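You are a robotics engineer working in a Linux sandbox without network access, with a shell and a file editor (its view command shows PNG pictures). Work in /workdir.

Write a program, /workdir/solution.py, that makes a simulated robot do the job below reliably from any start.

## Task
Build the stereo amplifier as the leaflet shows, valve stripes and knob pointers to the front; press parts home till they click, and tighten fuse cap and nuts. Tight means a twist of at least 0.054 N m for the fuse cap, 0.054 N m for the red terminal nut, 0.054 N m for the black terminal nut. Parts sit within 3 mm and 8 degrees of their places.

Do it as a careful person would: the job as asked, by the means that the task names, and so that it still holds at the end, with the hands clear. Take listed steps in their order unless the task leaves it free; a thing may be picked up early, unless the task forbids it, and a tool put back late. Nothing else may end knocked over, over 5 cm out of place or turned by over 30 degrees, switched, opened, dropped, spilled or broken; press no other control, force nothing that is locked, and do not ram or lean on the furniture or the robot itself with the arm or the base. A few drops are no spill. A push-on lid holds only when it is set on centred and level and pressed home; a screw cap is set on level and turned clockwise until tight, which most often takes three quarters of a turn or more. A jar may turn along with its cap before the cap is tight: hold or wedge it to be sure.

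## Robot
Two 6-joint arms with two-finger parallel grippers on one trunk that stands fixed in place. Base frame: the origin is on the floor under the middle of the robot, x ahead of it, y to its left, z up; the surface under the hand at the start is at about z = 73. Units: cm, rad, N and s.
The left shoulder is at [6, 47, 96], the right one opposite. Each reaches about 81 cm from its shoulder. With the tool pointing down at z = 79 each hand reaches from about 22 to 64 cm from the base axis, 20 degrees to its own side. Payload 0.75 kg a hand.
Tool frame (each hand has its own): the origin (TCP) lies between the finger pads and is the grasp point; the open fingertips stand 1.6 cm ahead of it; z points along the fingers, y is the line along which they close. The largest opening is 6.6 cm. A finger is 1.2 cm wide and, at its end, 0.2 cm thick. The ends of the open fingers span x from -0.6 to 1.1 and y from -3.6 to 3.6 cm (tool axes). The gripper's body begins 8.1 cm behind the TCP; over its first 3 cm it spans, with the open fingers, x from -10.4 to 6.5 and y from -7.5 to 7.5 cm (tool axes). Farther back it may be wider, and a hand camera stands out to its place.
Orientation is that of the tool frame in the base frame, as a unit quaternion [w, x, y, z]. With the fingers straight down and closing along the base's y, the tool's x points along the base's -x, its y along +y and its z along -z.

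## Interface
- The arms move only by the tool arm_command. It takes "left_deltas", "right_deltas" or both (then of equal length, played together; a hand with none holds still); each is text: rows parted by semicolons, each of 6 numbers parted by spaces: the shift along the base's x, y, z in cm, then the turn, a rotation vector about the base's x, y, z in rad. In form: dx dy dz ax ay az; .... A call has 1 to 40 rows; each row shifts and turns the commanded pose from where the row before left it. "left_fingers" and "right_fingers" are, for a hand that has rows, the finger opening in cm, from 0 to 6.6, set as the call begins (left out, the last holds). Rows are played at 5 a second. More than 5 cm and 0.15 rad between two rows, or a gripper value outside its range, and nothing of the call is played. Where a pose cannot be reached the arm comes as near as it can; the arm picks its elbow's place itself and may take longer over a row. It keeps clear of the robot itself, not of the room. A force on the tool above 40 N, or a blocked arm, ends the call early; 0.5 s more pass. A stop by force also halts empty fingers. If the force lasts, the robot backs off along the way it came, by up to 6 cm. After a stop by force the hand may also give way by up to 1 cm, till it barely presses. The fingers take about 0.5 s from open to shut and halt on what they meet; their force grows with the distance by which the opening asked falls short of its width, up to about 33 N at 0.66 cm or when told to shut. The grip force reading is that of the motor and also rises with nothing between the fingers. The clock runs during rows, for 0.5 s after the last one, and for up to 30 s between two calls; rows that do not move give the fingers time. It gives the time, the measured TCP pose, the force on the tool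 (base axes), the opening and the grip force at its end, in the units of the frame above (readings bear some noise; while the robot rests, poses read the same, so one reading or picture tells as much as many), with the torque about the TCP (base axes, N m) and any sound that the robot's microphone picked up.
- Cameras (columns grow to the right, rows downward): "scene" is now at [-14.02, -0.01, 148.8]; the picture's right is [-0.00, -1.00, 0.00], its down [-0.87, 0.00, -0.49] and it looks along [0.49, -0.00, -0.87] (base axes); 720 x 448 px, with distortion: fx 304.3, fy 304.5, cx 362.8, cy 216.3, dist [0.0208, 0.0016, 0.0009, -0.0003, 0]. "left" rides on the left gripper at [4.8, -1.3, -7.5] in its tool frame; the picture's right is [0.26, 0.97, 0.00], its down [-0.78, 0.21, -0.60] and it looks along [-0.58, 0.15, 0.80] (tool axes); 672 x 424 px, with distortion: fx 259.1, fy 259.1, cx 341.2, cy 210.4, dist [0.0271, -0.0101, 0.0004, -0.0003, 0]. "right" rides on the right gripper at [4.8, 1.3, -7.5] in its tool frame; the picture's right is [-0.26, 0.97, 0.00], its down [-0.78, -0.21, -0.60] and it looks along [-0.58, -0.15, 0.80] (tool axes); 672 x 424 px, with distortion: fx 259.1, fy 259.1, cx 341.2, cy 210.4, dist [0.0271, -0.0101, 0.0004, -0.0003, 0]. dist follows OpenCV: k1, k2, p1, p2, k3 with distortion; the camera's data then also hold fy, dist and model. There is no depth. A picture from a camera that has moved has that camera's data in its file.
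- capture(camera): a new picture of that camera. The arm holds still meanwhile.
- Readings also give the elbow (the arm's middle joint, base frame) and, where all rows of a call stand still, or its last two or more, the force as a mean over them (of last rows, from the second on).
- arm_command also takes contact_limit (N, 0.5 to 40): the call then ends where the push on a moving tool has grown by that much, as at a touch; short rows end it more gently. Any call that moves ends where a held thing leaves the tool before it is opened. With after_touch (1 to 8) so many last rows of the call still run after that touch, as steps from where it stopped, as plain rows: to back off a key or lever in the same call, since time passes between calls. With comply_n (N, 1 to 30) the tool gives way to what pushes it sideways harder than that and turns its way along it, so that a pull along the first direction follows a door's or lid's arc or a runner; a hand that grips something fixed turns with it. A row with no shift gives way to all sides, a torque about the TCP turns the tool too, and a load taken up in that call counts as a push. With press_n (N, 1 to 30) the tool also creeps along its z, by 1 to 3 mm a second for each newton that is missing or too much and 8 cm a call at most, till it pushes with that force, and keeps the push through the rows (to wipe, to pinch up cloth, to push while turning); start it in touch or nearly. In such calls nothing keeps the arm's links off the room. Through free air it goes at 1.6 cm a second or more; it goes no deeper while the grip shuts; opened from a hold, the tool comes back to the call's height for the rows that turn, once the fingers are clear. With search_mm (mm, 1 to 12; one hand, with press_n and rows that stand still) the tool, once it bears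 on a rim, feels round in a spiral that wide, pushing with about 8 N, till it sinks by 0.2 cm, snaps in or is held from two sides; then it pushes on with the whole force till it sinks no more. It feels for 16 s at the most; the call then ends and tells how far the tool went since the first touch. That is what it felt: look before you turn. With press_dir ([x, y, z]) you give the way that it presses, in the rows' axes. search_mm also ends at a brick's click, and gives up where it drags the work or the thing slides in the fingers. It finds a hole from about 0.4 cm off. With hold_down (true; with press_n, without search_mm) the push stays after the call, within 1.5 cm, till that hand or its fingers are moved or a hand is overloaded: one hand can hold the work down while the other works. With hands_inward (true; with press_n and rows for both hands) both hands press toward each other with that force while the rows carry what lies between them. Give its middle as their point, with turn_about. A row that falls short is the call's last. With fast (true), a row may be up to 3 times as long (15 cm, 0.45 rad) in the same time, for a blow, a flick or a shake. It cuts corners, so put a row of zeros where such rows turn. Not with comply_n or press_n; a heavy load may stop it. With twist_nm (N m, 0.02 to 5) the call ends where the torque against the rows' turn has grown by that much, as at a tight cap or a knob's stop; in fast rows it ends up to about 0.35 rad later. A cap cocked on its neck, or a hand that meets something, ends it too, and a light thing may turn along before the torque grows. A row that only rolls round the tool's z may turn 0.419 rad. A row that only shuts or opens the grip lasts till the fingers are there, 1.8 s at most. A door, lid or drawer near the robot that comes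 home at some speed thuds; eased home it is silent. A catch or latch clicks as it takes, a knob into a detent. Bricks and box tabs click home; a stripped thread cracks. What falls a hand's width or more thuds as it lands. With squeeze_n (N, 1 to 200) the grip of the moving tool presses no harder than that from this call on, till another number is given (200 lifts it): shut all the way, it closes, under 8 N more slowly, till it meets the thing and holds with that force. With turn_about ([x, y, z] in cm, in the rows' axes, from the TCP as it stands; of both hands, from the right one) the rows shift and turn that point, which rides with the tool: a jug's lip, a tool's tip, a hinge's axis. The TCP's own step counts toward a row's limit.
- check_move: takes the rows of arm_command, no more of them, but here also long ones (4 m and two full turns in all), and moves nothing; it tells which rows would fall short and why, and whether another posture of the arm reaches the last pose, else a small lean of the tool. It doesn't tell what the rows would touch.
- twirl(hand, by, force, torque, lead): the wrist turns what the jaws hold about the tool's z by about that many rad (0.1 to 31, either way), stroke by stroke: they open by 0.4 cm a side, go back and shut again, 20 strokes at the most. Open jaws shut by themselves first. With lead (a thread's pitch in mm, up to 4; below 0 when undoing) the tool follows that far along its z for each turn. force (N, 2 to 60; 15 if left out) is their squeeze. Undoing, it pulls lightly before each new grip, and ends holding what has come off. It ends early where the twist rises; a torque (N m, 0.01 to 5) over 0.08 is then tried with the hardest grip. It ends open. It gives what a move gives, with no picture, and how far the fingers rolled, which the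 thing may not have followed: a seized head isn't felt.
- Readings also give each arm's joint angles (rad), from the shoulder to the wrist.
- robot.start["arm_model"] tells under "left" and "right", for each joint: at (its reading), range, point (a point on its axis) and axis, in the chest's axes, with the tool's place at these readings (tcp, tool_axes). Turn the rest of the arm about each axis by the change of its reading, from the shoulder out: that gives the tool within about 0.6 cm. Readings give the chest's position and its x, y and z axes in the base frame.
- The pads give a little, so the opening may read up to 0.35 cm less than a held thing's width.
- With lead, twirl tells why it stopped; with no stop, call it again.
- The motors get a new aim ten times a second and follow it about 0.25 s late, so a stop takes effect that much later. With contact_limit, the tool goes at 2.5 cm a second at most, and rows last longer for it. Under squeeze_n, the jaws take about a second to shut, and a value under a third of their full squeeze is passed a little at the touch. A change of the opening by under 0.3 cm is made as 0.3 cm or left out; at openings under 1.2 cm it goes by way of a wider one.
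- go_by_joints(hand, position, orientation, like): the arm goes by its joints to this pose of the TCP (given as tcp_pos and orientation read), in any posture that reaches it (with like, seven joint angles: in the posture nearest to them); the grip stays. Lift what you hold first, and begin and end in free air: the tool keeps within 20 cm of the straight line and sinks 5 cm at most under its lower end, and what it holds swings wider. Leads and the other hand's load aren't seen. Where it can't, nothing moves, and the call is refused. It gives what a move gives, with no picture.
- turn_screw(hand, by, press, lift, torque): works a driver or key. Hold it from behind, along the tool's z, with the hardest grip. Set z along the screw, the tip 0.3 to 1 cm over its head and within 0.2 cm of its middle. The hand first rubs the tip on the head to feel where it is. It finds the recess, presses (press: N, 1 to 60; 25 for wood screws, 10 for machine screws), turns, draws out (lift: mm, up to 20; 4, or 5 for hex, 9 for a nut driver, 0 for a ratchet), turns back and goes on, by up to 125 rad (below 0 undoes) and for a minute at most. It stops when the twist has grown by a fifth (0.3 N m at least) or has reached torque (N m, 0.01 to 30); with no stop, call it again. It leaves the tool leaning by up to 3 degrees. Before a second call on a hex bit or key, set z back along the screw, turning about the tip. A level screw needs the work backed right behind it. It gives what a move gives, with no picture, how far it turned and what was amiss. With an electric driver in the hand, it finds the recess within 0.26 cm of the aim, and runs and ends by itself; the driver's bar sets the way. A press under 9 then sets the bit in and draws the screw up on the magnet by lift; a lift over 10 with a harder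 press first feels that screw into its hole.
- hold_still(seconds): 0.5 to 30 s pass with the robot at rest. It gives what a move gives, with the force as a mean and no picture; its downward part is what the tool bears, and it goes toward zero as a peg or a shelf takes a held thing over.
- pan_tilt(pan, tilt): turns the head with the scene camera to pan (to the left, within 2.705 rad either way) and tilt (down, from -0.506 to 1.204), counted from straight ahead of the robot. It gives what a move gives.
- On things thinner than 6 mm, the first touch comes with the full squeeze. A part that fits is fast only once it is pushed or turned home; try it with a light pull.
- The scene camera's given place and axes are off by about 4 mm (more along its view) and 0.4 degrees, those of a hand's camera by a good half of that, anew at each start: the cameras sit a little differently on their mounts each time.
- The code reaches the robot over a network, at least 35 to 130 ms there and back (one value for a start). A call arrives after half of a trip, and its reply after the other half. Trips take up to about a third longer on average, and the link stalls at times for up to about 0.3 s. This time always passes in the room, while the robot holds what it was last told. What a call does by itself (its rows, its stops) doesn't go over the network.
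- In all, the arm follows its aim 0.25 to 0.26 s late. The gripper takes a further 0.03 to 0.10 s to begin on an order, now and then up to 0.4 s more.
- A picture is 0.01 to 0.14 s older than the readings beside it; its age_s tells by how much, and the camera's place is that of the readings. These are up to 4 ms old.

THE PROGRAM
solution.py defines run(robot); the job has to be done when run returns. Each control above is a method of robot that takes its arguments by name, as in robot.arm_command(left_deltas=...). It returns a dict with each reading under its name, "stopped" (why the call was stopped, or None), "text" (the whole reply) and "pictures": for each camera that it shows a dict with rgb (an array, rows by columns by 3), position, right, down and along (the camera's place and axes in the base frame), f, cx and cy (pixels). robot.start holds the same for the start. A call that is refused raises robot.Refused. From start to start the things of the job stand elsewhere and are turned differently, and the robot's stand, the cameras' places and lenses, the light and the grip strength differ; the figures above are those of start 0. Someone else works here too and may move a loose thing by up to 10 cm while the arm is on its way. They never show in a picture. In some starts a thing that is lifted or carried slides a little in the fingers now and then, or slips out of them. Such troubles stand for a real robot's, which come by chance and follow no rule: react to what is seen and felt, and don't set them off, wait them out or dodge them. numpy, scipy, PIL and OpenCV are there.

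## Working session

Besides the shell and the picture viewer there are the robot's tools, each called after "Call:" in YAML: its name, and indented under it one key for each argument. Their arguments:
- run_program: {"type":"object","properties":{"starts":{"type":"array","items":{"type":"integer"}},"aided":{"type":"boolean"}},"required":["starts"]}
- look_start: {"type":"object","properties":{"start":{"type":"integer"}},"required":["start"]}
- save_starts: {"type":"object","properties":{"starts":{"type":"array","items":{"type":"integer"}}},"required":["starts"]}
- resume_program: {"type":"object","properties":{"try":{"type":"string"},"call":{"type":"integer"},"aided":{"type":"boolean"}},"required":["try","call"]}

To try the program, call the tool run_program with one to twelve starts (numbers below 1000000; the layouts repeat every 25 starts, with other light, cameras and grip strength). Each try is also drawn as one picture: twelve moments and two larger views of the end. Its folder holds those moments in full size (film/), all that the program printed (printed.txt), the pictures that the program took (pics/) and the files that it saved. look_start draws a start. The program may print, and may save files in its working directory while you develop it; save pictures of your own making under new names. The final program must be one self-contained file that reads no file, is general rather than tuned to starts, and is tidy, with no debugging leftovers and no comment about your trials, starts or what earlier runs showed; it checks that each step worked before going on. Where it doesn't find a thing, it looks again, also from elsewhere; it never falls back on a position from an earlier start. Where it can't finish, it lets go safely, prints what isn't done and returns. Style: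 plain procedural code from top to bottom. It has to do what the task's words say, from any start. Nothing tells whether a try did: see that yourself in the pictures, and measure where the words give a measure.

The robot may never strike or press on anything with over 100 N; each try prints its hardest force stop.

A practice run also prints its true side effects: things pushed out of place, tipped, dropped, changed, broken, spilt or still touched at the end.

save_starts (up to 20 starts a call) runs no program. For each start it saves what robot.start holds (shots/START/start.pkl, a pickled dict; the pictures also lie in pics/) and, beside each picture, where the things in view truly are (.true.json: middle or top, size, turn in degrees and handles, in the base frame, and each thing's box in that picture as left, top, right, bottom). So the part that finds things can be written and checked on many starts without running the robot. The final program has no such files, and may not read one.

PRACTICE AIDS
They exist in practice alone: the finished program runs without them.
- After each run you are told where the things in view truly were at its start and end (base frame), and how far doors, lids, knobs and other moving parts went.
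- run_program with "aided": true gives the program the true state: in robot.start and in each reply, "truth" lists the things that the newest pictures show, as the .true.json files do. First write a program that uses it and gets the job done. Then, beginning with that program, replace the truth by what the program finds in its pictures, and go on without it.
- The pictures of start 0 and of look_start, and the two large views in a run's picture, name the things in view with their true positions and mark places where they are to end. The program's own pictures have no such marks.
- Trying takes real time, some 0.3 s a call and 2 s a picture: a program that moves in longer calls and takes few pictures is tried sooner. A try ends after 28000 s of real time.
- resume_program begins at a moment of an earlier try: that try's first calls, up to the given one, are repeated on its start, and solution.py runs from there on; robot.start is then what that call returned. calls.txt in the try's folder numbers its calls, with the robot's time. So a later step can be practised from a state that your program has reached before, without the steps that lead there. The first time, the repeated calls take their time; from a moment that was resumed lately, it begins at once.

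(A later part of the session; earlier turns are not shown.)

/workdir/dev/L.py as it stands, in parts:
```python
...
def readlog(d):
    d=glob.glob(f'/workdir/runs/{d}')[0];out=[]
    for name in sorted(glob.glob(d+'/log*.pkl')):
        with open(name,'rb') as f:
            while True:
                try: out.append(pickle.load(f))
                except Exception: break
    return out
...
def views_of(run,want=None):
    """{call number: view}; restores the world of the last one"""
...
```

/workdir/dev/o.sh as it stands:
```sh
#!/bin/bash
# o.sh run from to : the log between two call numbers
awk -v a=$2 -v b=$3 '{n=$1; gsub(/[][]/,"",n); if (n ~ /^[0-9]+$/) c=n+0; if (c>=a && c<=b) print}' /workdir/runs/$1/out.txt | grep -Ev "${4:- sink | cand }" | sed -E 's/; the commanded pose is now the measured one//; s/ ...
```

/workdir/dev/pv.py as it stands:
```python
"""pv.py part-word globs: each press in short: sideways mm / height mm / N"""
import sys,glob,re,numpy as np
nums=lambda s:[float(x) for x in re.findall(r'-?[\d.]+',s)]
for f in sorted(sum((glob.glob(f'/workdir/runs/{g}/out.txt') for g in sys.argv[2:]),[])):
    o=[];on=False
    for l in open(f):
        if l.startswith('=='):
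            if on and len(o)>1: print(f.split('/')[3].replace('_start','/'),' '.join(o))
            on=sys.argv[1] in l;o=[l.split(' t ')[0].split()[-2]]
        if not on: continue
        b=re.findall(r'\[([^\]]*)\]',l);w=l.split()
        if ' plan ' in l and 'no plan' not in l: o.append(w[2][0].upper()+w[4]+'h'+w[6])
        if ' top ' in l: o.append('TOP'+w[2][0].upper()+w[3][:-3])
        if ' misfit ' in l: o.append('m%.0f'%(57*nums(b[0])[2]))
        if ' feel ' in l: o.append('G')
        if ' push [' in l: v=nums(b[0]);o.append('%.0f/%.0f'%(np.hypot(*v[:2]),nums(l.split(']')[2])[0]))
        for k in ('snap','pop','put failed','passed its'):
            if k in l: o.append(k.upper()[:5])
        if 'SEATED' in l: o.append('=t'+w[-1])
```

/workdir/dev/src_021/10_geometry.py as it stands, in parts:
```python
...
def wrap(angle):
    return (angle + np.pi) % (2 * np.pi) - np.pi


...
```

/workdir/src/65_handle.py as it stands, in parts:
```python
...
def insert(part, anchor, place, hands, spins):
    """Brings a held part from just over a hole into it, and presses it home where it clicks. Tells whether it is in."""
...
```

```bash
cd /workdir; cat src/58*.py src/59*.py; cat src/40*.py
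```

```text
# ---------------------------------------------------------------------------
# Finding the loose parts: by their colours first, and then by their edges.
# ---------------------------------------------------------------------------

# The colours that parts are found by, and the middle and spread of the hues that each shows.
TINTS = np.array([[SHINY, (3.1, -0.25, 0), (0.25, 0.25, 0.08)], [BLACK, (2.45, -0.12, -0.04), (0.2, 0.2, 0.08)],
                  [BLUE, (2.75, -2.0, -0.3), (0.25, 0.35, 0.15)], [CREAM, (3.2, 0.15, 0.17), (0.15, 0.2, 0.09)],
                  [RED, (2.75, 1.5, -1.7), (0.25, 0.6, 0.5)], [GREEN, (2.7, -0.7, 2.3), (0.3, 0.5, 0.8)]])
CELL = 3
# The corners of the ground that is searched, in the bench's frame.
GROUND = np.array([(-23, -56), (21, 56.1)])


def tint_map(view):
    """A coarse map of a view: how far off known things are, and how much better each tint fits than they do."""
    pixels = np.mgrid[:view["size"][0]:CELL, :view["size"][1]:CELL].T.astype(float)
    model, shape = joined([WORLD["fixtures"], WORLD["surroundings"]]), pixels.shape[:2]
    first, depth, normal = cast(model, view["pose"][:3, 3], unit(rays(view, pixels.reshape(-1, 2))))
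    expected = shaded(model, first, normal).reshape(*shape, 3)
    depth = depth.reshape(shape) * in_sight(view, pixels)
    seen = sample(cv2.GaussianBlur(view["image"], (0, 0), 1), pixels)
    level = (depth > 0) & (normal[:, 2].reshape(shape) > 0.9) & (expected[..., 0] > 0)
    seen = hues(seen / (np.median(seen[level] / expected[level], 0) if level.any() else 1))
    plain = hues(expected)
    roughness = (ndimage.morphological_gradient(seen[..., 0], 3)
                 - 5 * ndimage.morphological_gradient(plain, (5, 5, 1)).sum(-1))
    gap = seen - plain
    gap[..., 0] = np.abs(gap[..., 0] - gap[..., 0].clip(-0.2, 0.1)) + (roughness - 0.05).clip(0)
    odd = np.linalg.norm(gap / (np.abs(plain) * (0, 0.12, 0.25) + (0.1, 0.15, 0.06)), axis=-1).clip(0, 3)
    odd[expected[..., 0] < 0] = 1.5
    gains = odd[..., None] - np.linalg.norm((seen[..., None, :] - TINTS[:, 1]) / TINTS[:, 2], axis=-1)
    return dict(view, pixels=pixels, depth=depth, gains=(gains / 1.5).clip(-1, 1))


def strike_off(maps, model):
    """Takes what a model covers out of the maps."""
    model = dict(model, half=model["half"] + 0.15)
    for view in maps:
        depth = cast(model, view["pose"][:3, 3], unit(rays(view, view["pixels"].reshape(-1, 2))))[1]
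        depth = depth.reshape(view["depth"].shape)
        covered = depth < view["depth"]
        view["depth"][covered], view["gains"][covered] = depth[covered], view["gains"][covered].clip(-1, 0)


def sighted(view, points):
    """How well a map shows each point, and its row and column there."""
    pixels = project(view, points)
    column, row = np.moveaxis((pixels / CELL + 0.5).astype(int) * in_sight(view, pixels)[..., None], -1, 0)
    distance = np.linalg.norm(points - view["pose"][:3, 3], axis=-1)
    return (distance < view["depth"][row, column]) * (2 - distance / 22).clip(0, 1), row, column


def likeness(maps, points, tints):
    """For each point, how much the maps look like its tint there."""
    total, weights = 0, 0.5
    for view in maps:
        weight, row, column = sighted(view, points)
        total, weights = total + weight * view["gains"][row, column, tints], weights + weight
    return total / weights


def ground_grid(step, around, reach):
    """Points around a place on the table, the mat, the racks and the chassis."""
    middle = apply(inverse(WORLD["bench"]), around)[:2].clip(*GROUND)
    low, high = (middle - reach).clip(*GROUND), (middle + reach).clip(*GROUND)
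    points = np.moveaxis(np.mgrid[low[0]:high[0]:step, low[1]:high[1]:step, TABLE_LEVEL:0:10][..., 0], 0, -1)
    points = apply(WORLD["bench"], points)
    slabs = chosen(WORLD["fixtures"], (WORLD["fixtures"]["form"] == BOX) & (WORLD["fixtures"]["half"][:, 0] > 1))
    for centre, turn, half in zip(slabs["centre"], slabs["turn"], slabs["half"]):
        over = np.all(np.abs((points - centre) @ turn)[..., :2] < half[:2] + 0.5, -1)
        points[over, 2] = np.maximum(points[over, 2], centre[2] + half[2])
    return points


def body_points(part):
    """Points that fill a part, and the tint of each."""
    model, side = part["model"], np.linspace(-0.75, 0.75, 3) * part["radius"]
    points = np.array(list(itertools.product(side, side, np.linspace(0.15, part["top"] - 0.15, 5), [0])))
    if part["symmetry"] != 2:
        points = points[points[:, 0] * points[:, 1] == 0]
    inside = np.array([room(chosen(model, [k]), points, 1) < 0.05 for k in range(len(model["form"]))])
    tints = np.argmin(np.linalg.norm(model["colour"][inside.argmax(0), None] - TINTS[:, 0], axis=2), 1)
    return points[inside.any(0), :3], tints[inside.any(0)]


def best_by_colour(part, maps, spot, tilt):
    """Of the poses in which a part rests near a spot with a given tilt, the score and pose of the best."""
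    points, tints = body_points(part)
    pose = turned(tilt, Y) @ frame(-part["top"] / 2 * Z)
    spot = spot - height_span(placed(part["model"], pose))[0] * Z
    poses = np.array([frame(spot, rot(yaw * Z)) @ pose
                      for yaw in (SPINS if np.sin(tilt) > 0.1 or part["symmetry"] == 2 else [0])])
    for step in (0.16 * part["top"] + 0.2, 0.05 * part["top"] + 0.1):
        poses = np.concatenate([shifted(poses, (x * step, y * step, 0)) for x in range(-2, 3) for y in range(-2, 3)])
        scores = likeness(maps, points @ np.swapaxes(poses[:, :3, :3], 1, 2) + poses[:, None, :3, 3], tints)
        scores = np.mean([scores[:, tints == tint].mean(1) for tint in set(tints)], 0)
        poses = poses[np.argsort(-scores)[:8]]
    return scores.max(), poses[0]


def confirmed(part, maps, pose):
    """A part's pose as fitted to the views that show it best, and the share of its edges that they have."""
    points = apply(pose, body_points(part)[0])
    views = sorted(maps, key=lambda view: -sighted(view, points)[0].sum())[:4]
    return fit_pose(chosen(part["model"], ~marks_of(part)), views, joined([WORLD["fixtures"], parts_model(part)]),
                    pose, frame(middle_of(part, pose)), RESTING_SPREAD)


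def likeliest_pose(part, maps, ground):
    """Where a part that is not in a rack most likely rests, or None."""
    points, tints = body_points(part)
    hope = likeness(maps, ground + min(part["radius"], 1.4) * Z, tints.max())
    hope = ndimage.uniform_filter(hope, 1 + 2 * int(1.4 * part["radius"] * np.mean(tints == tints.max())))
    model, found = obstacles(part), [(0.6, None)]
    for _ in range(6):
        spot = ground.reshape(-1, 3)[np.argmax(hope)]
        if hope.max() < -0.2:
            break
        hope[np.linalg.norm(ground - spot, axis=2) < 1 + part["top"] / 2] = -1
        near = sorted(maps, key=lambda view: -sighted(view, spot + points)[0].sum())[:6]
        guesses = [best_by_colour(part, near, spot, tilt)
                   for tilt in ((0.4, np.pi / 2) if part["symmetry"] == 2 else (0, np.pi / 2, np.pi))]
        for colour, guess in guesses:
            if colour > max(0, max(score for score, _ in guesses) - 0.25):
                pose, match = confirmed(part, maps, guess)
                sunk = room(model, np.column_stack([apply(pose, points), np.zeros(len(points))]), 1) < -0.2
                found.append((match + 0.7 * colour - 2 * sunk.mean(), pose))
                log("candidate", part, pose, match, found[-1][0])
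    return max(found, key=lambda one: one[0])[1]


def find_parts(maps, ground):
    """Looks for the parts that are missing, in their racks first."""
    by_size = sorted(STEPS, key=lambda step: -KINDS[step[0]]["radius"] * KINDS[step[0]]["top"])
    for name, hole in RACK_HOLES + [(name, None) for name, _ in by_size]:
        if sum(part["name"] == name for part in WORLD["parts"]) == sum(step[0] == name for step in STEPS):
            continue
        part = new_part(name, None)
        if not hole:
            part["pose"] = likeliest_pose(part, maps, ground)
        elif vacant(on_bench(hole)):
            pose, match = confirmed(part, maps, on_bench(hole))
            log("candidate", part, pose, match, 0)
            if match > 0.4 and np.linalg.norm(difference(pose, on_bench(hole))[:5]) < 0.6:
                part["pose"] = pose
        if part["pose"] is not None:
            WORLD["parts"].append(part)
            strike_off(maps, placed(part["model"], part["pose"]))
def calibrate_arms():
    """Each hand looks at the chassis in many postures, from well above it at first."""
    for hand in SIDE:
        drive(hand, [home_joints(hand)])
    WORLD["unseen"] = [unseen_model()]
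    for hand, side in SIDE.items():
        target = on_bench((-1, 7 * side, 0))[:3, 3]
        for distance in (24, 22, 18, 16, 16, 16):
            eyes = eyes_around(target, (distance, distance + 4), (45, 60, 75))
            if look_from(hand, target, eyes, 0.2 * np.linalg.norm(eyes - target, axis=1), novelty=3):
                take_view(hand)
        go_home(hand)


def survey(ground, need):
    """Maps of views that show each point of the ground about as often as needed."""
    model, maps = obstacles(), []
    lack = np.where(room(model, np.insert(ground, 3, 0.3, -1), 1) > 0, need, 0.0)
    for hand, side in SIDE.items():
        make_way(hand)
        while True:
            own = lack.clip(0) * (side * ground[..., 1] > -1)
            wanted = ndimage.gaussian_filter(own, 2.5, mode="constant") * (own > 0)
            if wanted.max() < 0.15 * need:
                break
            target = ground.reshape(-1, 3)[np.argmax(wanted)]
            near = (np.linalg.norm(ground - target, axis=-1) < 7) & (own > 0)
            eyes = eyes_around(target, (17, 21, 27), (45, 60, 75))
            costs = 0.15 * np.linalg.norm(eyes - target, axis=1) - 2 * unit(eyes - target)[:, 2]
            costs -= 5 * share_seen(model, ground[near][::3], eyes)
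            for view in maps:
                costs += 2 * np.exp(-np.sum((eyes - view["pose"][:3, 3]) ** 2, 1) / 60)
            there = look_from(hand, target, eyes, costs, novelty=0.5)
            lack[near] -= 0.15 * need if there else need
            if there:
                maps.append(tint_map(take_view(hand)))
                strike_off(maps[-1:], parts_model())
                lack -= sighted(maps[-1], ground)[0]
        go_home(hand)
    return maps


def search(around, reach, need):
    """Forgets the loose parts near a place, and looks there for all that are missing."""
    WORLD["parts"] = [part for part in WORLD["parts"]
                      if part["fitted"] or np.linalg.norm(middle_of(part) - around) > reach - 5]
    WORLD["unseen"] = [unseen_model()]
    maps = survey(ground_grid(2, around, reach) + 0.8 * Z, need)
    WORLD["unseen"] = []
    if maps:
        find_parts(maps, ground_grid(0.5, around, reach))
    log("search", maps, reach)
# ---------------------------------------------------------------------------
# The chassis and what stands fixed around it. The origin is on the chassis' top
# plate under the middle valve socket, and its front faces -x.
# ---------------------------------------------------------------------------

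PANEL, WHITE, BLACK, HOLE = (150, 165, 155), (245, 240, 230), (62, 62, 66), (15, 12, 10)
RED, BRASS, BROWN, WOOD = (200, 65, 65), (225, 185, 70), (115, 75, 65), (235, 185, 135)
MAT, TABLE, STEEL = (105, 145, 180), (195, 198, 192), (215, 212, 210)
MAT_LEVEL, TABLE_LEVEL = -5.2, -6.2
MAT_X, MAT_Y = (-18.56, 14.15), (-43.78, 43.78)
TABLE_HEIGHT = 73.0
# The x and z of the front edge of the deck that the arms stand on, in the base frame.
DECK_EDGE = np.array([18.0, 83.1])


def chassis_model():
    solids = [box(0.8, 0, MAT_LEVEL, 0, 19.9, 33.94, PANEL, fillet=0.25, weight=0.1),
              box(6.9, 0, 0, 6.2, 6.0, 6.8, BLACK, weight=0),
              cylinder(-6.4, 0, 0, 1.05, 0.94, BLACK),
              cylinder(-6.4, 0, 1.05, 1.75, 0.57, BRASS),
              cylinder(-6.4, 0, 1.75, 1.76, 0.35, HOLE),
              cylinder(-4.2, -15, 0, 0.75, 1.0, STEEL, weight=0.5),
              cylinder(-4.2, -15, 0.75, 0.76, 0.5, (100, 110, 100))]
    for y in (-10.5, 0, 10.5):
        solids += [cylinder(0, y, 0, 1.45, 1.69, WHITE), box(-2.15, y, 0, 0.01, 0.92, 0.43, WHITE)]
        solids += [cylinder(0.88 * np.cos(a), y + 0.88 * np.sin(a), 1.45, 1.46, 0.13, BLACK, weight=0.5)
                   for a in (np.arange(8) + 0.5) * np.pi / 4]
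    for side in (-1, 1):
        solids += [cylinder(-2.6, 5.3 * side, 0.05, 0.92, 1.18, WHITE),
                   cylinder(-2.6, 5.3 * side, 0, 0.05, 1.52, WHITE, weight=0.5),
                   box(-4.55, 5.3 * side, 0, 0.01, 0.92, 0.43, WHITE),
                   cylinder(-5.93, 9.8 * side, 0.2, 1.56, 0.24, BRASS, weight=0.1),
                   cylinder(-6.0, 9.8 * side, 0, 0.15, 0.55, STEEL, weight=0),
                   cylinder(7, 7 * side, 0, 1.15, 1.79, (190, 188, 185), weight=0.3),
                   cylinder(7, 7 * side, 1.15, 1.16, 1.51, (110, 120, 110), weight=0.3),
                   box(7, 13.3 * side, 0, 1.15, 5.15, 5.15, BROWN)]
        solids += [cylinder(7, 13.3 * side + y, 1.15, 1.16, 0.36, BRASS, weight=0.5) for y in (-1.5, 1.5)]
        solids += [cylinder(x, 16.3 * side, 0, 0.05, 0.25, WHITE, weight=0.1) for x in (-8.5, 10.1)]
    for x, colour in ((-6.4, BLACK), (-1.8, RED)):
        solids += [cylinder(x, 15, 0, 0.7, 0.89, colour), cylinder(x, 15, 0.7, 1.75, 0.23, BRASS, weight=0.5)]
    return joined(solids)


def bench_model():
    middle, depth, width = np.mean(MAT_X), np.ptp(MAT_X), np.ptp(MAT_Y)
    solids = [box(middle, 0, MAT_LEVEL - 0.02, MAT_LEVEL, depth, width, MAT),
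              box(middle, 0, TABLE_LEVEL, MAT_LEVEL - 0.02, depth, width, (170, 150, 120), weight=0),
              box(16.3, 0, TABLE_LEVEL - 3, TABLE_LEVEL, 79.6, 124, TABLE, weight=0),
              box(-17.45, 34, MAT_LEVEL, MAT_LEVEL + 0.01, 1.1, 16, WHITE, weight=0),
              box(7.3, 31.47, MAT_LEVEL, -3.65, 5.0, 20.94, WOOD),
              box(7.3, -31.48, MAT_LEVEL, -4.04, 4.0, 21.96, WOOD)]
    solids += [box(-1.7, 37.5 * side, MAT_LEVEL, -3.9, 5.4, 5.4, WOOD, weight=0.3) for side in (-1, 1)]
    return joined(solids)


def surroundings_model():
    """What the arms keep clear of besides the bench: the leaflet, the wall, the bin, the shelves, their own deck."""
    leaflet = placed(box(0.5, 22.7, 0, 31, 1.5, 44, SHINY), frame((23.6, 0, TABLE_LEVEL), rot(0.365 * Y)))
    room_around = joined([leaflet, box(0, 71.5, -30, 90, 200, 20, SHINY), box(56, 0, -30, 90, 42, 200, SHINY),
                          box(43, -97, -30, 90, 60, 60, SHINY)])
    feet = [cylinder(*shoulder(hand)[:2], 83, 92, 9.5, SHINY) for hand in SIDE]
    deck = box(DECK_EDGE[0] - 30, 0, 70, DECK_EDGE[1], 60, 122, SHINY)
    return joined([placed(room_around, WORLD["bench"]), deck] + feet)


def unseen_model():
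    """The space that parts may take up while it isn't known where they are."""
    return placed(joined([box(0, 0, -30, MAT_LEVEL + 6.3, 50, 116, SHINY), box(7.3, 31.5, -30, 5.6, 5, 20, SHINY),
                          box(0.8, 0, -30, 3.5, 20, 34, SHINY)]), WORLD["bench"])
```

```bash
cd /workdir; python dev/pv.py "knob" '033_*' | cut -c1-260; for s in 44 42 62; do echo "## $s"; awk '/^== /{on=($0 ~ /knob -9.8/)} on' runs/033_start$s/out.txt | grep -E "inspect|SEATED|misfit|plan|top|heard" | cut -c1-190 | sed -E 's/inspect \[[^]]*\] \[[^]]*\] d \[[^]]*\] \[[^]]*\]/inspect/'; done
```

```text
033/28 -9.8 L15h0.8 m1 SNAP 1/12 m1 TOPL-15 0/16 0/21 =t0
033/28 9.8 L15h0.8 m0 1/13 1/20 SNAP 1/25 m2 =t0
033/29 -9.8 L-35h0.9 m0 1/12 1/13 1/16 2/19 SNAP 3/24 m1 =t0
033/29 9.8 L0h0.8 m1 1/12 1/17 SNAP 1/20 m1 TOPL0 2/17 2/21 =t0
033/33 -9.8 L-35h0.9 1/4 1/9 G m1 0/10 SNAP 1/13 m1 =t0
033/33 9.8 L0h0.8 3/15 G m1 SNAP 0/15 m1 TOPL0 2/13 2/13 =t0
033/35 -9.8 L15h0.8 m2 SNAP 1/10 m1 =t0
033/35 9.8 L15h0.8 1/3 m1 SNAP 1/16 m3 TOPL0 0/19 0/25 =t0
033/39 -9.8 L15h0.8 m1 1/15 SNAP 0/17 m2 =t0
033/39 9.8 L15h0.8 m0 0/12 SNAP 1/22 m1 =t0
033/41 -9.8 L15h0.8 m2 0/11 0/15 SNAP 0/18 m1 TOPR0 3/16 3/20 =t0
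033/41 9.8 L15h0.8 m0 0/13 SNAP 0/20 m1 =t0
033/42 -9.8 L-45h0.9 1/4 m1 1/10 1/15 1/19 2/23 3/26 m1 1/13 1/17 1/18 2/20 SNAP 8/34 m2 TOPR-15 1/11 1/15 =t0 R-15h0.8 POP 1/7 1/14 G m1 1/15 1/18 SNAP 1/24 m0 =t0
033/42 9.8 L-15h0.8 1/4 m6 1/13 1/18 SNAP 1/22 m3 =t0
033/44 -9.8 L-35h0.9 m1 1/9 1/14 1/17 2/21 4/24 m1 1/13 0/17 1/21 1/20 3/22 m2 TOPR0 2/15 2/18 2/24 1/28 SNAP PASSE 1/1 =t1 R-15h0.8 POP TOPR0 1/12 0/17 =t0 TOPR0 0/13 0/17 SNAP 1/20
033/44 9.8 L0h0.8 m0 0/13 0/17 SNAP 0/20 m1 TOPL0 1/13 1/19 =t0
033/51 -9.8 L-45h0.9 2/11 G m1 0/13 SNAP 1/18 m1 =t0
033/51 9.8 L-15h0.8 m1 0/10 0/14 0/18 0/22 SNAP 1/22 m2 =t0
033/57 -9.8 L45h0.9 m1 0/9 1/16 SNAP 1/18 m2 =t0
033/57 9.8 L15h0.8 m1 0/8 0/16 SNAP 1/23 m1 =t0
033/62 -9.8 L-45h0.9 1/6 m3 2/11 1/15 2/20 SNAP 5/23 m2 TOPR-15 3/10 1/14 =t0
033/62 9.8 L-15h0.8 m1 0/13 SNAP 0/17 m0 =t0
033/86 -9.8 L-45h0.9 m1 0/14 SNAP 1/16 m1 =t0
033/86 9.8 L15h0.8 m1 1/16 1/18 SNAP 1/18 m1 =t0
## 44
  639 inspect [0.65 10.91] [-10.7 25.5 -4.1] t4 y-148 TRUE [-10.7 25.5 -4.2] yaw -145.0 tilt 0
  641 inspect [0.60 39.28] [-10.7 25.5 -4.1] t3 y-147 TRUE [-10.7 25.5 -4.2] yaw -145.0 tilt 0
  641 plan left pitch -35 h 0.9 w 2.86 to [-6.0 -9.8 0.2]
  692 misfit [0.00 0.25 0.02] True True False
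  700 misfit [0.06 0.27 0.02] False True False
  708 misfit [0.08 0.24 0.03] False True False
  720 inspect [0.59 29.10] [-6.0 -9.8 1.5] t3 y-80 TRUE [-6.0 -9.7 1.5] yaw -82.0 tilt 0
  721 top right 0.00
   [739] ['heard: snap', 'stopped in row 2 (right hand): the force on the tool passed its limit at 40 N (the readings are from after the stop); the commanded pose is now the measured one']
  748 inspect [0.56 27.51] [-6.0 -9.8 1.4] t3 y-81 TRUE [-6.0 -9.7 1.4] yaw -82.0 tilt 1
  748 SEATED True [1.0 1.3 9.7] TRUE [-6.0 -9.7 1.4] yaw -82.0 tilt 1
  748 plan right pitch -15 h 0.8 w 2.86 to [-6.0 -9.8 0.2]
   [760] ['heard: pop']
  785 inspect [0.52 23.44] [-6.4 -10.0 1.5] t4 y-83 TRUE [-6.4 -10.0 1.5] yaw -88.0 tilt 0
  786 top right 0.00
  805 inspect [0.58 29.71] [-6.4 -10.0 1.5] t3 y-87 TRUE [-6.5 -10.0 1.5] yaw -88.0 tilt 0
  805 SEATED True [1.4 2.5 4.5] TRUE [-6.5 -10.0 1.5] yaw -88.0 tilt 0
  806 top right 0.00
   [820] ['heard: snap']
## 42
  669 inspect [0.59 26.34] [-10.7 25.5 -4.1] t2 y-146 TRUE [-10.7 25.5 -4.2] yaw -145.0 tilt 0
  669 plan left pitch -45 h 0.9 w 2.86 to [-6.0 -9.8 0.2]
  702 misfit [0.03 0.46 0.02] True True False
  710 misfit [0.02 0.26 0.02] False True False
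   [715] ['heard: snap']
  718 misfit [0.04 0.12 0.03] False True True
  728 inspect [0.59 28.72] [-6.0 -9.8 1.3] t2 y-83 TRUE [-6.0 -9.8 1.4] yaw -83.0 tilt 0
  729 top right -15.00
  748 inspect [0.55 29.83] [-6.0 -9.7 1.3] t3 y-78 TRUE [-6.0 -9.8 1.4] yaw -83.0 tilt 0
  748 SEATED True [1.0 0.9 12.4] TRUE [-6.0 -9.8 1.4] yaw -83.0 tilt 0
  748 plan right pitch -15 h 0.8 w 2.86 to [-6.0 -9.8 0.2]
   [760] ['heard: pop']
   [790] ['the right tool went since the first touch: [-0.04, -0.02, -0.49]', 'stopped in row 5 (right hand): it sank and bears again, or is held from two sides; the commanded pose is now th
  795 misfit [0.07 0.19 0.02] True True False
   [798] ['heard: snap']
  801 misfit [0.06 0.11 0.00] False True True
  813 inspect [0.56 25.54] [-6.1 -9.8 1.4] t1 y-90 TRUE [-6.0 -9.8 1.4] yaw -93.0 tilt 0
  813 SEATED True [0.7 1.1 1.0] TRUE [-6.0 -9.8 1.4] yaw -93.0 tilt 0
## 62
  735 inspect [0.57 15.62] [-10.7 25.5 -4.1] t5 y-149 TRUE [-10.7 25.5 -4.2] yaw -145.0 tilt 0
  735 plan left pitch -45 h 0.9 w 2.86 to [-6.0 -9.8 0.2]
  775 misfit [0.03 0.49 0.06] True True False
   [779] ['heard: snap']
  782 misfit [0.05 0.10 0.04] False True True
  794 inspect [0.62 24.41] [-6.0 -9.8 1.4] t2 y-96 TRUE [-6.0 -9.7 1.4] yaw -96.0 tilt 0
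  795 top right -15.00
  814 inspect [0.58 26.88] [-6.1 -9.8 1.3] t3 y-92 TRUE [-6.0 -9.7 1.4] yaw -96.0 tilt 0
  814 SEATED True [1.2 0.9 3.4] TRUE [-6.0 -9.7 1.4] yaw -96.0 tilt 0
```

```bash
cd /workdir; cat src/56*.py; dev/o.sh 033_start42 700 722 | head -30;  cat dev/se.py; sed -n 1,80p dev/L.py
```

```text
# ---------------------------------------------------------------------------
# Fitting a part's pose to pictures.
# ---------------------------------------------------------------------------

NOISE = np.random.default_rng(0).normal(size=(6, 1200, 6))
RESTING_SPREAD = np.array([0.4, 0.4, 0.25, 0.08, 0.08, 0.2])


def part_edges(view, model, others):
    """The edge points of a part that a view shows. Glass hides nothing."""
    glass = np.all(model["colour"] == GLASS, 1)
    found = [outline(view, chosen(model, ~glass), others, 3.5)]
    if glass.any():
        found.append(outline(view, dict(model, weight=model["weight"] * glass), others, 3.5))
    return joined(found)


def pose_slopes(slope, points, pivot, spread):
    """How each edge moves in its picture, for a shift along or a turn about each axis of a pivot by its spread."""
    return np.hstack([slope @ pivot[:3, :3], np.cross(points - pivot[:3, 3], slope) @ pivot[:3, :3]]) * spread


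def stepped(pose, pivot, step):
    return pivot @ nudged(np.eye(4), step) @ inverse(pivot) @ pose


def search_step(views, outlines, pivot, spread, taken, reach):
    """The step, in units of the spread, that puts most of the outlines on edges; found by a swarm of guesses."""
    offsets = np.arange(-36, 36.1, 0.75)
    slopes = np.vstack([pose_slopes(edge_slopes(view, edges), edges["point"], pivot, spread)
                        for view, edges in zip(views, outlines)]).astype(np.float32)
    strength = np.vstack([edge_strength(view, edges, offsets) for view, edges in zip(views, outlines)])
    weight = np.concatenate([edges["weight"] for edges in outlines])
    some = slice(0, None, 1 + len(weight) // 400)
    slopes, strength, weight = slopes[some], strength[some], weight[some] / (weight[some].sum() + 5)
    gain = strength / (strength + 20)
    gain -= 0.6 * ndimage.uniform_filter1d(gain, 13)
    blur = reach * np.sqrt(weight @ np.sum(slopes ** 2, 1))
    steps = np.zeros((40, 6))
    for k, noise in enumerate(NOISE):
        size = 1.3 * 0.55 ** k
        steps = np.vstack([steps, np.repeat(steps, 30, 0) + reach * size * noise])
        table = ndimage.gaussian_filter1d(ndimage.maximum_filter1d(gain, 1 + 2 * int(0.2 * blur * size)),
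                                          0.5 + 0.2 * blur * size)
        index = ((steps.astype(np.float32) @ slopes.T - offsets[0]) / 0.75 + 0.5).clip(0, len(offsets) - 1)
        scores = table[np.arange(len(table)), index.astype(int)] @ weight - 0.002 * np.sum((taken + steps) ** 2, 1)
        steps = steps[np.argsort(-scores)[:40]]
    return steps[:5].mean(0)


def fit_pose(model, views, others, guess, pivot, spread, reaches=(1.0, 0.4)):
    """A model's pose near a guess, and the share of its edges that the views confirm."""
    taken = np.zeros(6)
    for reach in reaches + (0,):
        pose = stepped(guess, pivot, taken * spread)
        outlines = [part_edges(view, placed(model, pose), others) for view in views]
        if reach:
            taken += search_step(views, outlines, stepped(pivot, pivot, taken * spread), spread, taken, reach)
    found = [find_edges(view, edges, 2.5) for view, edges in zip(views, outlines)]
    miss, slope = (np.concatenate(column) for column in zip(*map(edge_errors, views, found)))
    found = joined(found)
    slopes = pose_slopes(slope, found["point"], stepped(pivot, pivot, taken * spread), spread)
    for scale in (2.5, 1.8, 1.4, 1.2, 1.2):
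        weighted = slopes.T * found["weight"] * trust(miss, scale) * 0.5
        step = np.linalg.solve(weighted @ slopes + np.eye(6), weighted @ miss - taken)
        taken, miss = taken + step, miss - slopes @ step
    match = found["weight"] @ trust(miss, 2.0) / (joined(outlines)["weight"].sum() + 5)
    return stepped(guess, pivot, taken * spread), match


def evidence(model, views, others):
    """Grows with each edge of a model that the views have, and falls with each that they lack."""
    total = 0
    for view in views if model["weight"].any() else []:
        edges = part_edges(view, model, others)
        strength = edge_strength(view, edges, np.linspace(-1.2, 1.2, 3)).max(1)
        total += edges["weight"] @ (strength / (strength + 12) - 0.42)
    return total


def like_turns(part):
    """The turns of a part that move only its stripe, pointer or pins."""
    if part["symmetry"] == 2:
        middle = frame(Z * part["top"] / 2)
        faces = [turned(angle, Y) for angle in SPINS[::6]] + [turned(angle, X) for angle in SPINS[6::12]]
        return [middle @ face @ turned(spin, Z) @ inverse(middle) for face in faces for spin in (0, np.pi / 2)]
    return [turned(spin, Z) for spin in (np.radians(np.arange(0, 360, 8)) if part["symmetry"] == 1 else [0])]


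def marks_of(part):
    """Which of a part's solids tell how it is turned about its axis."""
    model = part["model"]
    return ((model["centre"][:, 1] != 0) | (model["form"] == BOX)) & (np.arange(len(model["form"])) > 0)


def resting_pose(part, guess, views):
    """A part's pose near a guess, whichever way round it is; its match; and that way's lead over any other."""
    model, others = part["model"], joined([WORLD["fixtures"], parts_model(part)])
    marks = marks_of(part)
    upright = part["fast"] or (part["symmetry"] == 1 and guess[2, 2] > 0.9)
    fits = []
    for _ in range(1 if upright or part["symmetry"] == 2 or part["fastening"] == "loose" else 3):
        fits.append(fit_pose(chosen(model, ~marks), views, others, guess, frame(middle_of(part, guess)),
                             RESTING_SPREAD)[0])
        guess = fits[-1] @ frame(Z * (part["top"] + part["foot"]), rot(np.pi * Y))
    ways = []
    for pose in fits[-2:]:
        body = evidence(placed(chosen(model, ~marks), pose), views, others)
        ways += [(body + evidence(placed(dict(model, weight=marks * 1.0), pose @ turn), views, others), pose @ turn)
                 for turn in like_turns(part)]
    best, pose = max(ways, key=lambda way: way[0])
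    rivals = [score for score, other in ways if np.linalg.norm(difference(other, pose)[3:]) > 0.7]
    pose, match = fit_pose(model, views, others, pose, frame(middle_of(part, pose)), 0.5 * RESTING_SPREAD, (0.5,))
    return pose, match, best - max(rivals, default=-np.inf)
  702 held [701, 702] [0.55 0.74] d [0.6 -0.6 0.2] [-1 -1 0] [0.56]
  702 misfit [0.03 0.46 0.02] True True False
    703 push [-0.2 0.7 2.3] [0.2 -0.3 -0.1] 10 F [6 -9 10]
    704 push [0.0 1.0 2.2] [0.4 -0.0 -0.1] 15 F [-1 0 15]
    705 push [-0.0 1.3 2.1] [0.7 0.2 -0.1] 19 F [6 -7 19]
    706 push [0.0 1.6 1.9] [0.7 0.2 -0.1] 23 F [7 -6 24]
    707 push [-0.3 2.5 1.2] [1.1 0.4 0.0] 26 F [0 -0 26]
  710 held [709, 710] [0.54 0.75] d [0.8 -1.6 1.0] [-1 -1 0] [0.56]
  710 misfit [0.02 0.26 0.02] False True False
    711 push [0.2 0.5 2.4] [0.2 -0.2 -0.2] 13 F [-3 4 13]
    712 push [0.3 0.6 2.6] [0.4 -0.4 -0.1] 17 F [1 -1 17]
    713 push [0.3 1.0 2.6] [0.3 -0.1 -0.1] 18 F [13 -15 18]
    714 push [0.3 1.5 2.2] [0.5 -0.0 0.0] 20 F [14 -16 21]
   [715] ['heard: snap']
    715 push [-1.8 7.3 -6.7] [2.1 1.3 0.3] 34 F [-1 5 34]
  718 held [717, 718] [0.51 0.75] d [3.2 -6.4 7.5] [-2 -1 1] [0.51]
  718 misfit [0.04 0.12 0.03] False True True
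"""seated: estimate against truth"""
import sys,glob,re,collections,numpy as np
S=collections.defaultdict(list);nums=lambda s:[float(x) for x in re.findall(r'-?[\d.]+',s)]
for f in sorted(sum((glob.glob(f'/workdir/runs/{g}/out.txt') for g in sys.argv[1:]),[])):
    for l in open(f):
        if l.startswith('=='): name=re.match(r'== ([a-z ]+)',l)[1].strip()
        if 'SEATED' in l and 'TRUE' in l and 'None' not in l:
            v=nums(l);S[name].append((f.split('/')[3],'True' in l,*v))
for k,v in S.items():
    a=np.array([x[2:] for x in v if x[1] or 'fuse' in k]);ye=np.abs((a[:,7]+90+90)%180-90)*any(w in k for w in('knob','valve','transf'))*('shield' not in k)
    print(k[:14].ljust(14),len(a),'est xy',np.sort(a[:,1])[-3:],'z',np.sort(a[:,2])[-3:],'ang',np.sort(a[:,3])[-3:],'| true z',np.unique(a[:,6]),'yaw',np.sort(ye)[-4:],'tilt',np.sort(a[:,8])[-4:])
import glob,pickle,sys,os,time
for _f in sorted(glob.glob('/workdir/src/[0-8]*.py')): exec(compile(open(_f).read(),_f,'exec'))
np.set_printoptions(precision=3,suppress=True,linewidth=170)
def rpose(r,h):
    q=r[h+'_orientation']
    return frame(r[h+'_tcp_pos'],Rotation.from_quat([q[1],q[2],q[3],q[0]]).as_matrix())
def rq(r,h): return np.delete(r[h+'_joint angles'],2)
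def cpose(c):
    u,_,v=np.linalg.svd(np.column_stack([c['right'],c['down'],c['along']])); return frame(c['position'],u@v)
def grid(im,x0,y0,sc,step=50):
    im=cv2.resize(im,None,fx=sc,fy=sc,interpolation=cv2.INTER_CUBIC)
    for x in range(0,800,step):
        u=int((x-x0+.5)*sc); cv2.line(im,(u,0),(u,8),(0,255,255),1); cv2.putText(im,str(x),(u+2,18),0,.4,(0,255,255))
        for y in range(0,500,step): cv2.drawMarker(im,(u,int((y-y0+.5)*sc)),(0,255,255),0,4)
    for y in range(0,500,step):
        v=int((y-y0+.5)*sc); cv2.putText(im,str(y),(2,v+4),0,.4,(0,255,255))
    return im
def fq(r,h):
    q0=rq(r,h);q=q0.copy()
    T,P,A=arm_chain(h,q);J=np.c_[np.cross(A,T[:3,3]-P),A].T;Je=(np.cross(A,P[2]-P)*(np.arange(6)<2)[:,None]).T
    w=1/np.repeat([.004,.0006,.0005,.0005,.004],3)
    b=np.r_[difference(rpose(r,h),T),np.zeros(6),r[h+'_elbow']-P[2]];M=np.vstack([J,np.eye(6),Je])
    d=np.linalg.lstsq(M*w[:,None],b*w,rcond=None)[0]
    return q+d
exec(open('/workdir/dev/old.py').read())
def readlog(d):
    d=glob.glob(f'/workdir/runs/{d}')[0];out=[]
    for name in sorted(glob.glob(d+'/log*.pkl')):
        with open(name,'rb') as f:
            while True:
                try: out.append(pickle.load(f))
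                except Exception: break
    return out
def pic(e):
    p=list(e[3]['pictures'].values())[0];return dict(p,rgb=cv2.imdecode(p['rgb'],1))
def tri(pairs):
    A=np.zeros((3,3));b=np.zeros(3)
    for v,p in pairs:
        d=unit(rays(v,p));M=np.eye(3)-np.outer(d,d);A+=M;b+=M@v['pose'][:3,3]
    return np.linalg.solve(A,b)
def draw(v,points,sc=2,col=(255,0,255),im=None):
    if im is None: im=cv2.resize(v['image'].clip(0,255).astype('uint8')[:,:,::-1],None,fx=sc,fy=sc,interpolation=cv2.INTER_CUBIC)
    for p in project(v,points): cv2.circle(im,tuple(((p+.5)*sc*16-8).astype(int)),12,col,-1,cv2.LINE_AA,4)
    return im
def montage(ims,cols,out='/tmp/m.png'):
    H=max(i.shape[0] for i in ims);W=max(i.shape[1] for i in ims)
    ims=[cv2.copyMakeBorder(np.ascontiguousarray(i),0,H-i.shape[0],0,W-i.shape[1],0) for i in ims]
    cols=min(cols,len(ims))
    while len(ims)%cols: ims.append(ims[0]*0)
    cv2.imwrite(out,np.vstack([np.hstack(ims[i:i+cols]) for i in range(0,len(ims),cols)]))
def restore(d):
    WORLD['bench']=d['bench'];WORLD['parts']=[];WORLD['unseen']=[];WORLD['dice']=np.random.default_rng(0);place_chassis(d.get('chassis',d['bench']));WORLD['surroundings']=surroundings_model()
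    for h in SIDE: ARMS[h]=dict({'local error':np.eye(4)},load=None,**d['arms'][h])
    WORLD['parts']=[dict(new_part(n,p),hand=h,fitted=f) for n,p,h,f in d['parts']]
    for p in WORLD['parts']:
        if p['hand']: ARMS[p['hand']]['load']=p
def views_of(run,want=None):
    """{call number: view}; restores the world of the last one"""
    log=readlog(run);out={}
    for a,e in zip(log,log[1:]):
        if e[1]=='v' and (want is None or e[0] in want):
            v=make_view(pic(a));d=e[2];restore(d);h=d['hand']
            v.update(hand=h,pose=camera_slopes(h,ARMS[h]['q'])[0]);mark_robot(v)
            v.update(pose=d['pose'],match=d['match'],state=d,n=e[0],truth=a[3].get('truth'),q=ARMS[h]['q']);out[e[0]]=v
    return out
def crop(v,c,r,size=300,points=None,gain=1,label=None,up=Z):
    """an upright, centred crop of radius r cm round the point c"""
    eye=v['pose'][:3,3];z=unit(c-eye);x=unit(np.cross(z,up));d=np.linalg.norm(c-eye)
    w=dict(pose=frame(eye,np.c_[x,np.cross(z,x),z]),f=np.ones(2)*size/2/r*d,centre=np.ones(2)*(size-1)/2)
    g=np.mgrid[:size,:size].T.astype(float);m=project(v,eye+10*rays(w,g)).astype('f4')
    im=cv2.remap(v['image'],m,None,cv2.INTER_CUBIC).clip(0,255)
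    im=np.ascontiguousarray((255*(im/255)**(1/gain)).astype('uint8')[:,:,::-1])
    for P,col in zip(points or [],((255,0,255),(0,255,0),(0,255,255))):
        for p in project(w,P): cv2.circle(im,tuple((p*16).astype(int)),8,col,-1,cv2.LINE_AA,4)
    cv2.putText(im,str(v.get('n','') if label is None else label),(2,12),0,.4,(0,255,255));return im
def closeups(name):
    C=[c for c in pickle.load(open('/tmp/close.pkl','rb')) if any(n in c['name'] for n in name.split('|'))]
    for c in C:
        for v in c['views']: v['image']=v['image'].astype('f4')
    return C
```

```bash
cd /workdir; nproc; cat > dev/ky.py <<'E'
import sys; sys.path.insert(0,'/workdir/dev')
from L import *
import L
from multiprocessing import Pool
def yaw_of(pose): return np.degrees(wrap(np.arctan2(pose[1,0],pose[0,0])-np.pi/2))
def get(run):
    log=readlog(run);F=[e[2] for e in log if e[1]=='fit' and e[2]['name']=='pointer knob' and e[2]['tag'] in('inspect','held')]
    V=views_of(run,{n for f in F for n in f['views']});out=[]
    for f in F:
        vs=[V[n] for n in f['views']];c=[x for v in vs for x in v['truth'] or [] if x['name']=='pointer knob' and np.linalg.norm(np.array(x['centre'])-f['pose'][:3,3])<3]
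        if c:
            out.append(dict(f,run=run,views=[dict(v,image=v['image'].astype('f2')) for v in vs],yaw=c[-1]['yaw'],tilt=c[-1]['tilt']))
    return out
if __name__=='__main__':
    runs=[os.path.basename(r) for r in sorted(glob.glob('/workdir/runs/033_*'))]
    C=sum(Pool(4).map(get,runs),[]);pickle.dump(C,open('/tmp/knob.pkl','wb'));print(len(C))
E
time python dev/ky.py; ls -la /tmp/knob.pkl; sed -n 95,237p src/30*.py
```

```text
2
192
-rw-r--r-- 1 agent agent 1028563433 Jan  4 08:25 /tmp/knob.pkl
    hits = np.nonzero((enter < leave) & (enter > 0))[0]
    hits = hits[np.argsort(enter[hits])]
    hits = hits[np.unique(ray[hits], return_index=True)[1]]
    face = enters[hits].argmax(1)[:, None]
    outward = (start[hits] + way[hits] * enter[hits, None]) * curved[hits]
    outward[:, 2] -= (taper * (girth + growth * enter))[hits]
    local = np.where(face == 3, outward, -walls[hits] * (face == np.arange(3))) / half[hits]
    first, depth, normal = np.full(len(ways), -1), np.full(len(ways), 1e4), np.zeros_like(ways)
    first[ray[hits]], depth[ray[hits]] = index[hits], enter[hits]
    normal[ray[hits]] = unit(np.einsum("nij,nj->ni", model["turn"][index[hits]], local))
    return first, depth, normal


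def shaded(model, first, normal):
    """Expected colours at ray hits; negative where the colour can't be foreseen."""
    colour = np.where(first[:, None] < 0, -1.0, model["colour"][first])
    return colour * (0.55 + 0.45 * normal[:, 2:].clip(0, 1))


def solid_edges(form, half, taper, eye, spacing):
    """Points and tangents along the edges of a solid, in its frame scaled to size 1."""
    def steps(length, least=1):
        count = int(min(max(length / spacing, least), 70))
        return (np.arange(count)[:, None] + 0.5) / count

    pieces = []
    if form == BOX:
        for k in range(3):
            along, u, v = np.roll(np.eye(3), -k, 0)
            line = (2 * steps(2 * half[k]) - 1) * along * 0.92
            if half[k] > 0.05:
                pieces += [(line + i * u + j * v, along) for i in (-1, 1) for j in (-1, 1)]
    else:
        angle = 2 * np.pi * steps(2 * np.pi * half[0], 8)
        ring = np.cos(angle) * X + np.sin(angle) * Y
        around = np.cos(angle) * Y - np.sin(angle) * X
        far = math.hypot(*eye[:2])
        pieces += [(ring * (1 + taper) + Z, around), (ring * (1 - taper) - Z, around)]
        girth = 1 + taper * eye[2]
        for sign in (-1, 1) if far > 1.01 * abs(girth) and half[2] > 0.05 else ():
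            bearing = math.atan2(eye[1], eye[0]) + sign * math.acos(girth / far)
            side = math.cos(bearing) * X + math.sin(bearing) * Y
            along = Z + taper * side
            pieces.append((side + (2 * steps(2 * half[2]) - 1) * along * 0.92, along))
    points = np.vstack([p for p, _ in pieces])
    tangents = np.vstack([np.broadcast_to(t, p.shape) for p, t in pieces])
    keep = (points[:, 2] > -0.99) | (half[2] > 0.02)
    return points[keep], tangents[keep]


def pointing(way):
    """A turn that takes the z axis to the given direction, or one for each of several."""
    way = unit(way)
    across = unit(np.cross(np.where(np.abs(way[..., 1:2]) < 0.9, Y, X), way))
    return np.stack([across, np.cross(way, across), way], -1)


def outline(view, model, others=None, gap=4.0):
    """The edge points of a model that a view shows, with the colours on both their sides."""
    eye = view["pose"][:3, 3]
    away = np.linalg.norm(model["centre"] - eye, axis=1)
    ahead = (model["centre"] - eye) @ view["pose"][:3, 2] + np.linalg.norm(model["half"], axis=1)
    points, tangents, index = [np.zeros((0, 3))], [np.zeros((0, 3))], [np.zeros(0, int)]
    for i in np.nonzero((model["weight"] > 0) & (ahead > 0.5 * away))[0]:
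        centre, turn, half = model["centre"][i], model["turn"][i], model["half"][i]
        p, t = solid_edges(model["form"][i], half, model["taper"][i], (eye - centre) @ turn / half,
                           gap * away[i] / view["f"][0])
        points.append(centre + (p * half) @ turn.T)
        tangents.append(unit((t * half) @ turn.T))
        index.append(np.full(len(p), i))
    edges = {"point": np.vstack(points), "tangent": np.vstack(tangents), "solid": np.concatenate(index)}
    edges = chosen(edges, in_sight(view, project(view, edges["point"]), depth_of(view, edges["point"])))
    pixels = project(view, edges["point"])
    edges["normal"] = unit(project(view, edges["point"] + 0.01 * edges["tangent"]) - pixels)[:, ::-1] * (1, -1)
    scene = model if others is None else joined([model, others])
    probes = np.vstack([pixels + k * edges["normal"] for k in (-0.6, 0.6, -2.2, 2.2)])
    first, depth, normal = cast(scene, eye, rays(view, probes))
    colour = shaded(scene, first, normal).reshape(4, -1, 3)
    first, depth, normal = first.reshape(4, -1), depth.reshape(4, -1), normal.reshape(4, -1, 3)
    own = first[:2] == edges["solid"]
    crease = np.sum(normal[0] * normal[1], 1) < 0.5
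    reach = np.linalg.norm(edges["point"] - eye, axis=1)
    plain = np.all(colour[:2, :, 0] >= 0, 0)
    edges["contrast"] = (colour[1] - colour[0]) * plain[:, None]
    crowded = np.linalg.norm(colour[2:] - colour[:2], axis=2).max(0) > 12
    edges["weight"] = model["weight"][edges["solid"]] * np.where(crowded, 0.25, 1.0)
    fillet = model["fillet"][edges["solid"]]
    inward = unit(np.cross(edges["tangent"], edges["point"] - eye))
    inward *= np.sign(np.sum(inward * (model["centre"][edges["solid"]] - edges["point"]), 1))[:, None]
    local = np.abs(np.einsum("nij,ni->nj", model["turn"][edges["solid"]], inward))
    cut = np.where(model["form"][edges["solid"]] == BOX, local.sum(1), np.hypot(*local.T[:2]) + local[:, 2]) - 1
    edges["point"] = edges["point"] + inward * (fillet * cut)[:, None]
    alike = np.all(scene["colour"][first[0]] == scene["colour"][first[1]], 1) & (np.abs(depth[0] - depth[1]) < 0.3)
    shown = own.any(0) & (~alike | (crease & (fillet == 0))) & (depth[:2].min(0) > 0.975 * reach - 0.1)
    return chosen(edges, shown & (~plain | (np.linalg.norm(edges["contrast"], axis=1) > 15)))


def edge_strength(view, edges, offsets):
    """How strongly the picture changes as expected, at offsets across each edge point."""
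    normal = edges["normal"][:, None]
    line = project(view, edges["point"])[:, None] + offsets[:, None] * normal
    along = normal[..., ::-1] * (1, -1)
    change = sum(sample(view["image"], line + k * along + 0.7 * normal)
                 - sample(view["image"], line + k * along - 0.7 * normal) for k in (-1, 0, 1)) / 3
    expected = unit(edges["contrast"])[:, None]
    size = np.linalg.norm(change, axis=2)
    agreeing = np.sum(change * expected, 2).clip(0) ** 2 / (size + 1e-6)
    strength = np.where(np.any(expected != 0, 2), agreeing, size)
    return strength * in_sight(view, line, depth_of(view, edges["point"])[:, None])


def find_edges(view, edges, span):
    """Adds to each edge point the pixel where the picture has that edge; drops the faint ones."""
    offsets = np.linspace(-span, span, 2 * int(min(2 * span, 16)) + 1)
    strength = edge_strength(view, edges, offsets)
    inner = strength[:, 1:-1]
    peaks = inner * (inner >= strength[:, :-2]) * (inner > strength[:, 2:])
    peaks *= (strength[:, :-2] > 0) & (strength[:, 2:] > 0)
    best = np.argmax(peaks * (1 - 0.6 * (offsets[1:-1] / span) ** 2), 1)
    rows = np.arange(len(best))
    before, peak, after = strength[rows, best], peaks[rows, best], strength[rows, best + 2]
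    fine = (0.5 * (after - before) / np.maximum(2 * peak - before - after, 1e-6)).clip(-0.5, 0.5)
    shift = offsets[best + 1] + fine * (offsets[1] - offsets[0])
    found = dict(edges, pixel=project(view, edges["point"]) + shift[:, None] * edges["normal"],
                 weight=edges["weight"] * peak ** 2 / (peak ** 2 + 15 ** 2))
    return chosen(found, peak > 5)


def edge_slopes(view, edges):
    """How far each edge moves across itself, in pixels, as its point is shifted."""
    turn, eye = view["pose"][:3, :3], view["pose"][:3, 3]
    local = (edges["point"] - eye) @ turn
    across = edges["normal"] * view["f"] / local[:, 2:]
    return np.column_stack([across, -np.sum(across * local[:, :2], 1) / local[:, 2]]) @ turn.T


def edge_errors(view, edges):
    """Misses across the found edges in pixels, and how moving each point would close them."""
    return np.sum((edges["pixel"] - project(view, edges["point"])) * edges["normal"], 1), edge_slopes(view, edges)


def trust(miss, scale):
    return 1 / (1 + (miss / scale) ** 2) ** 2
real	0m9.430s
user	0m12.699s
sys	0m4.529s
```

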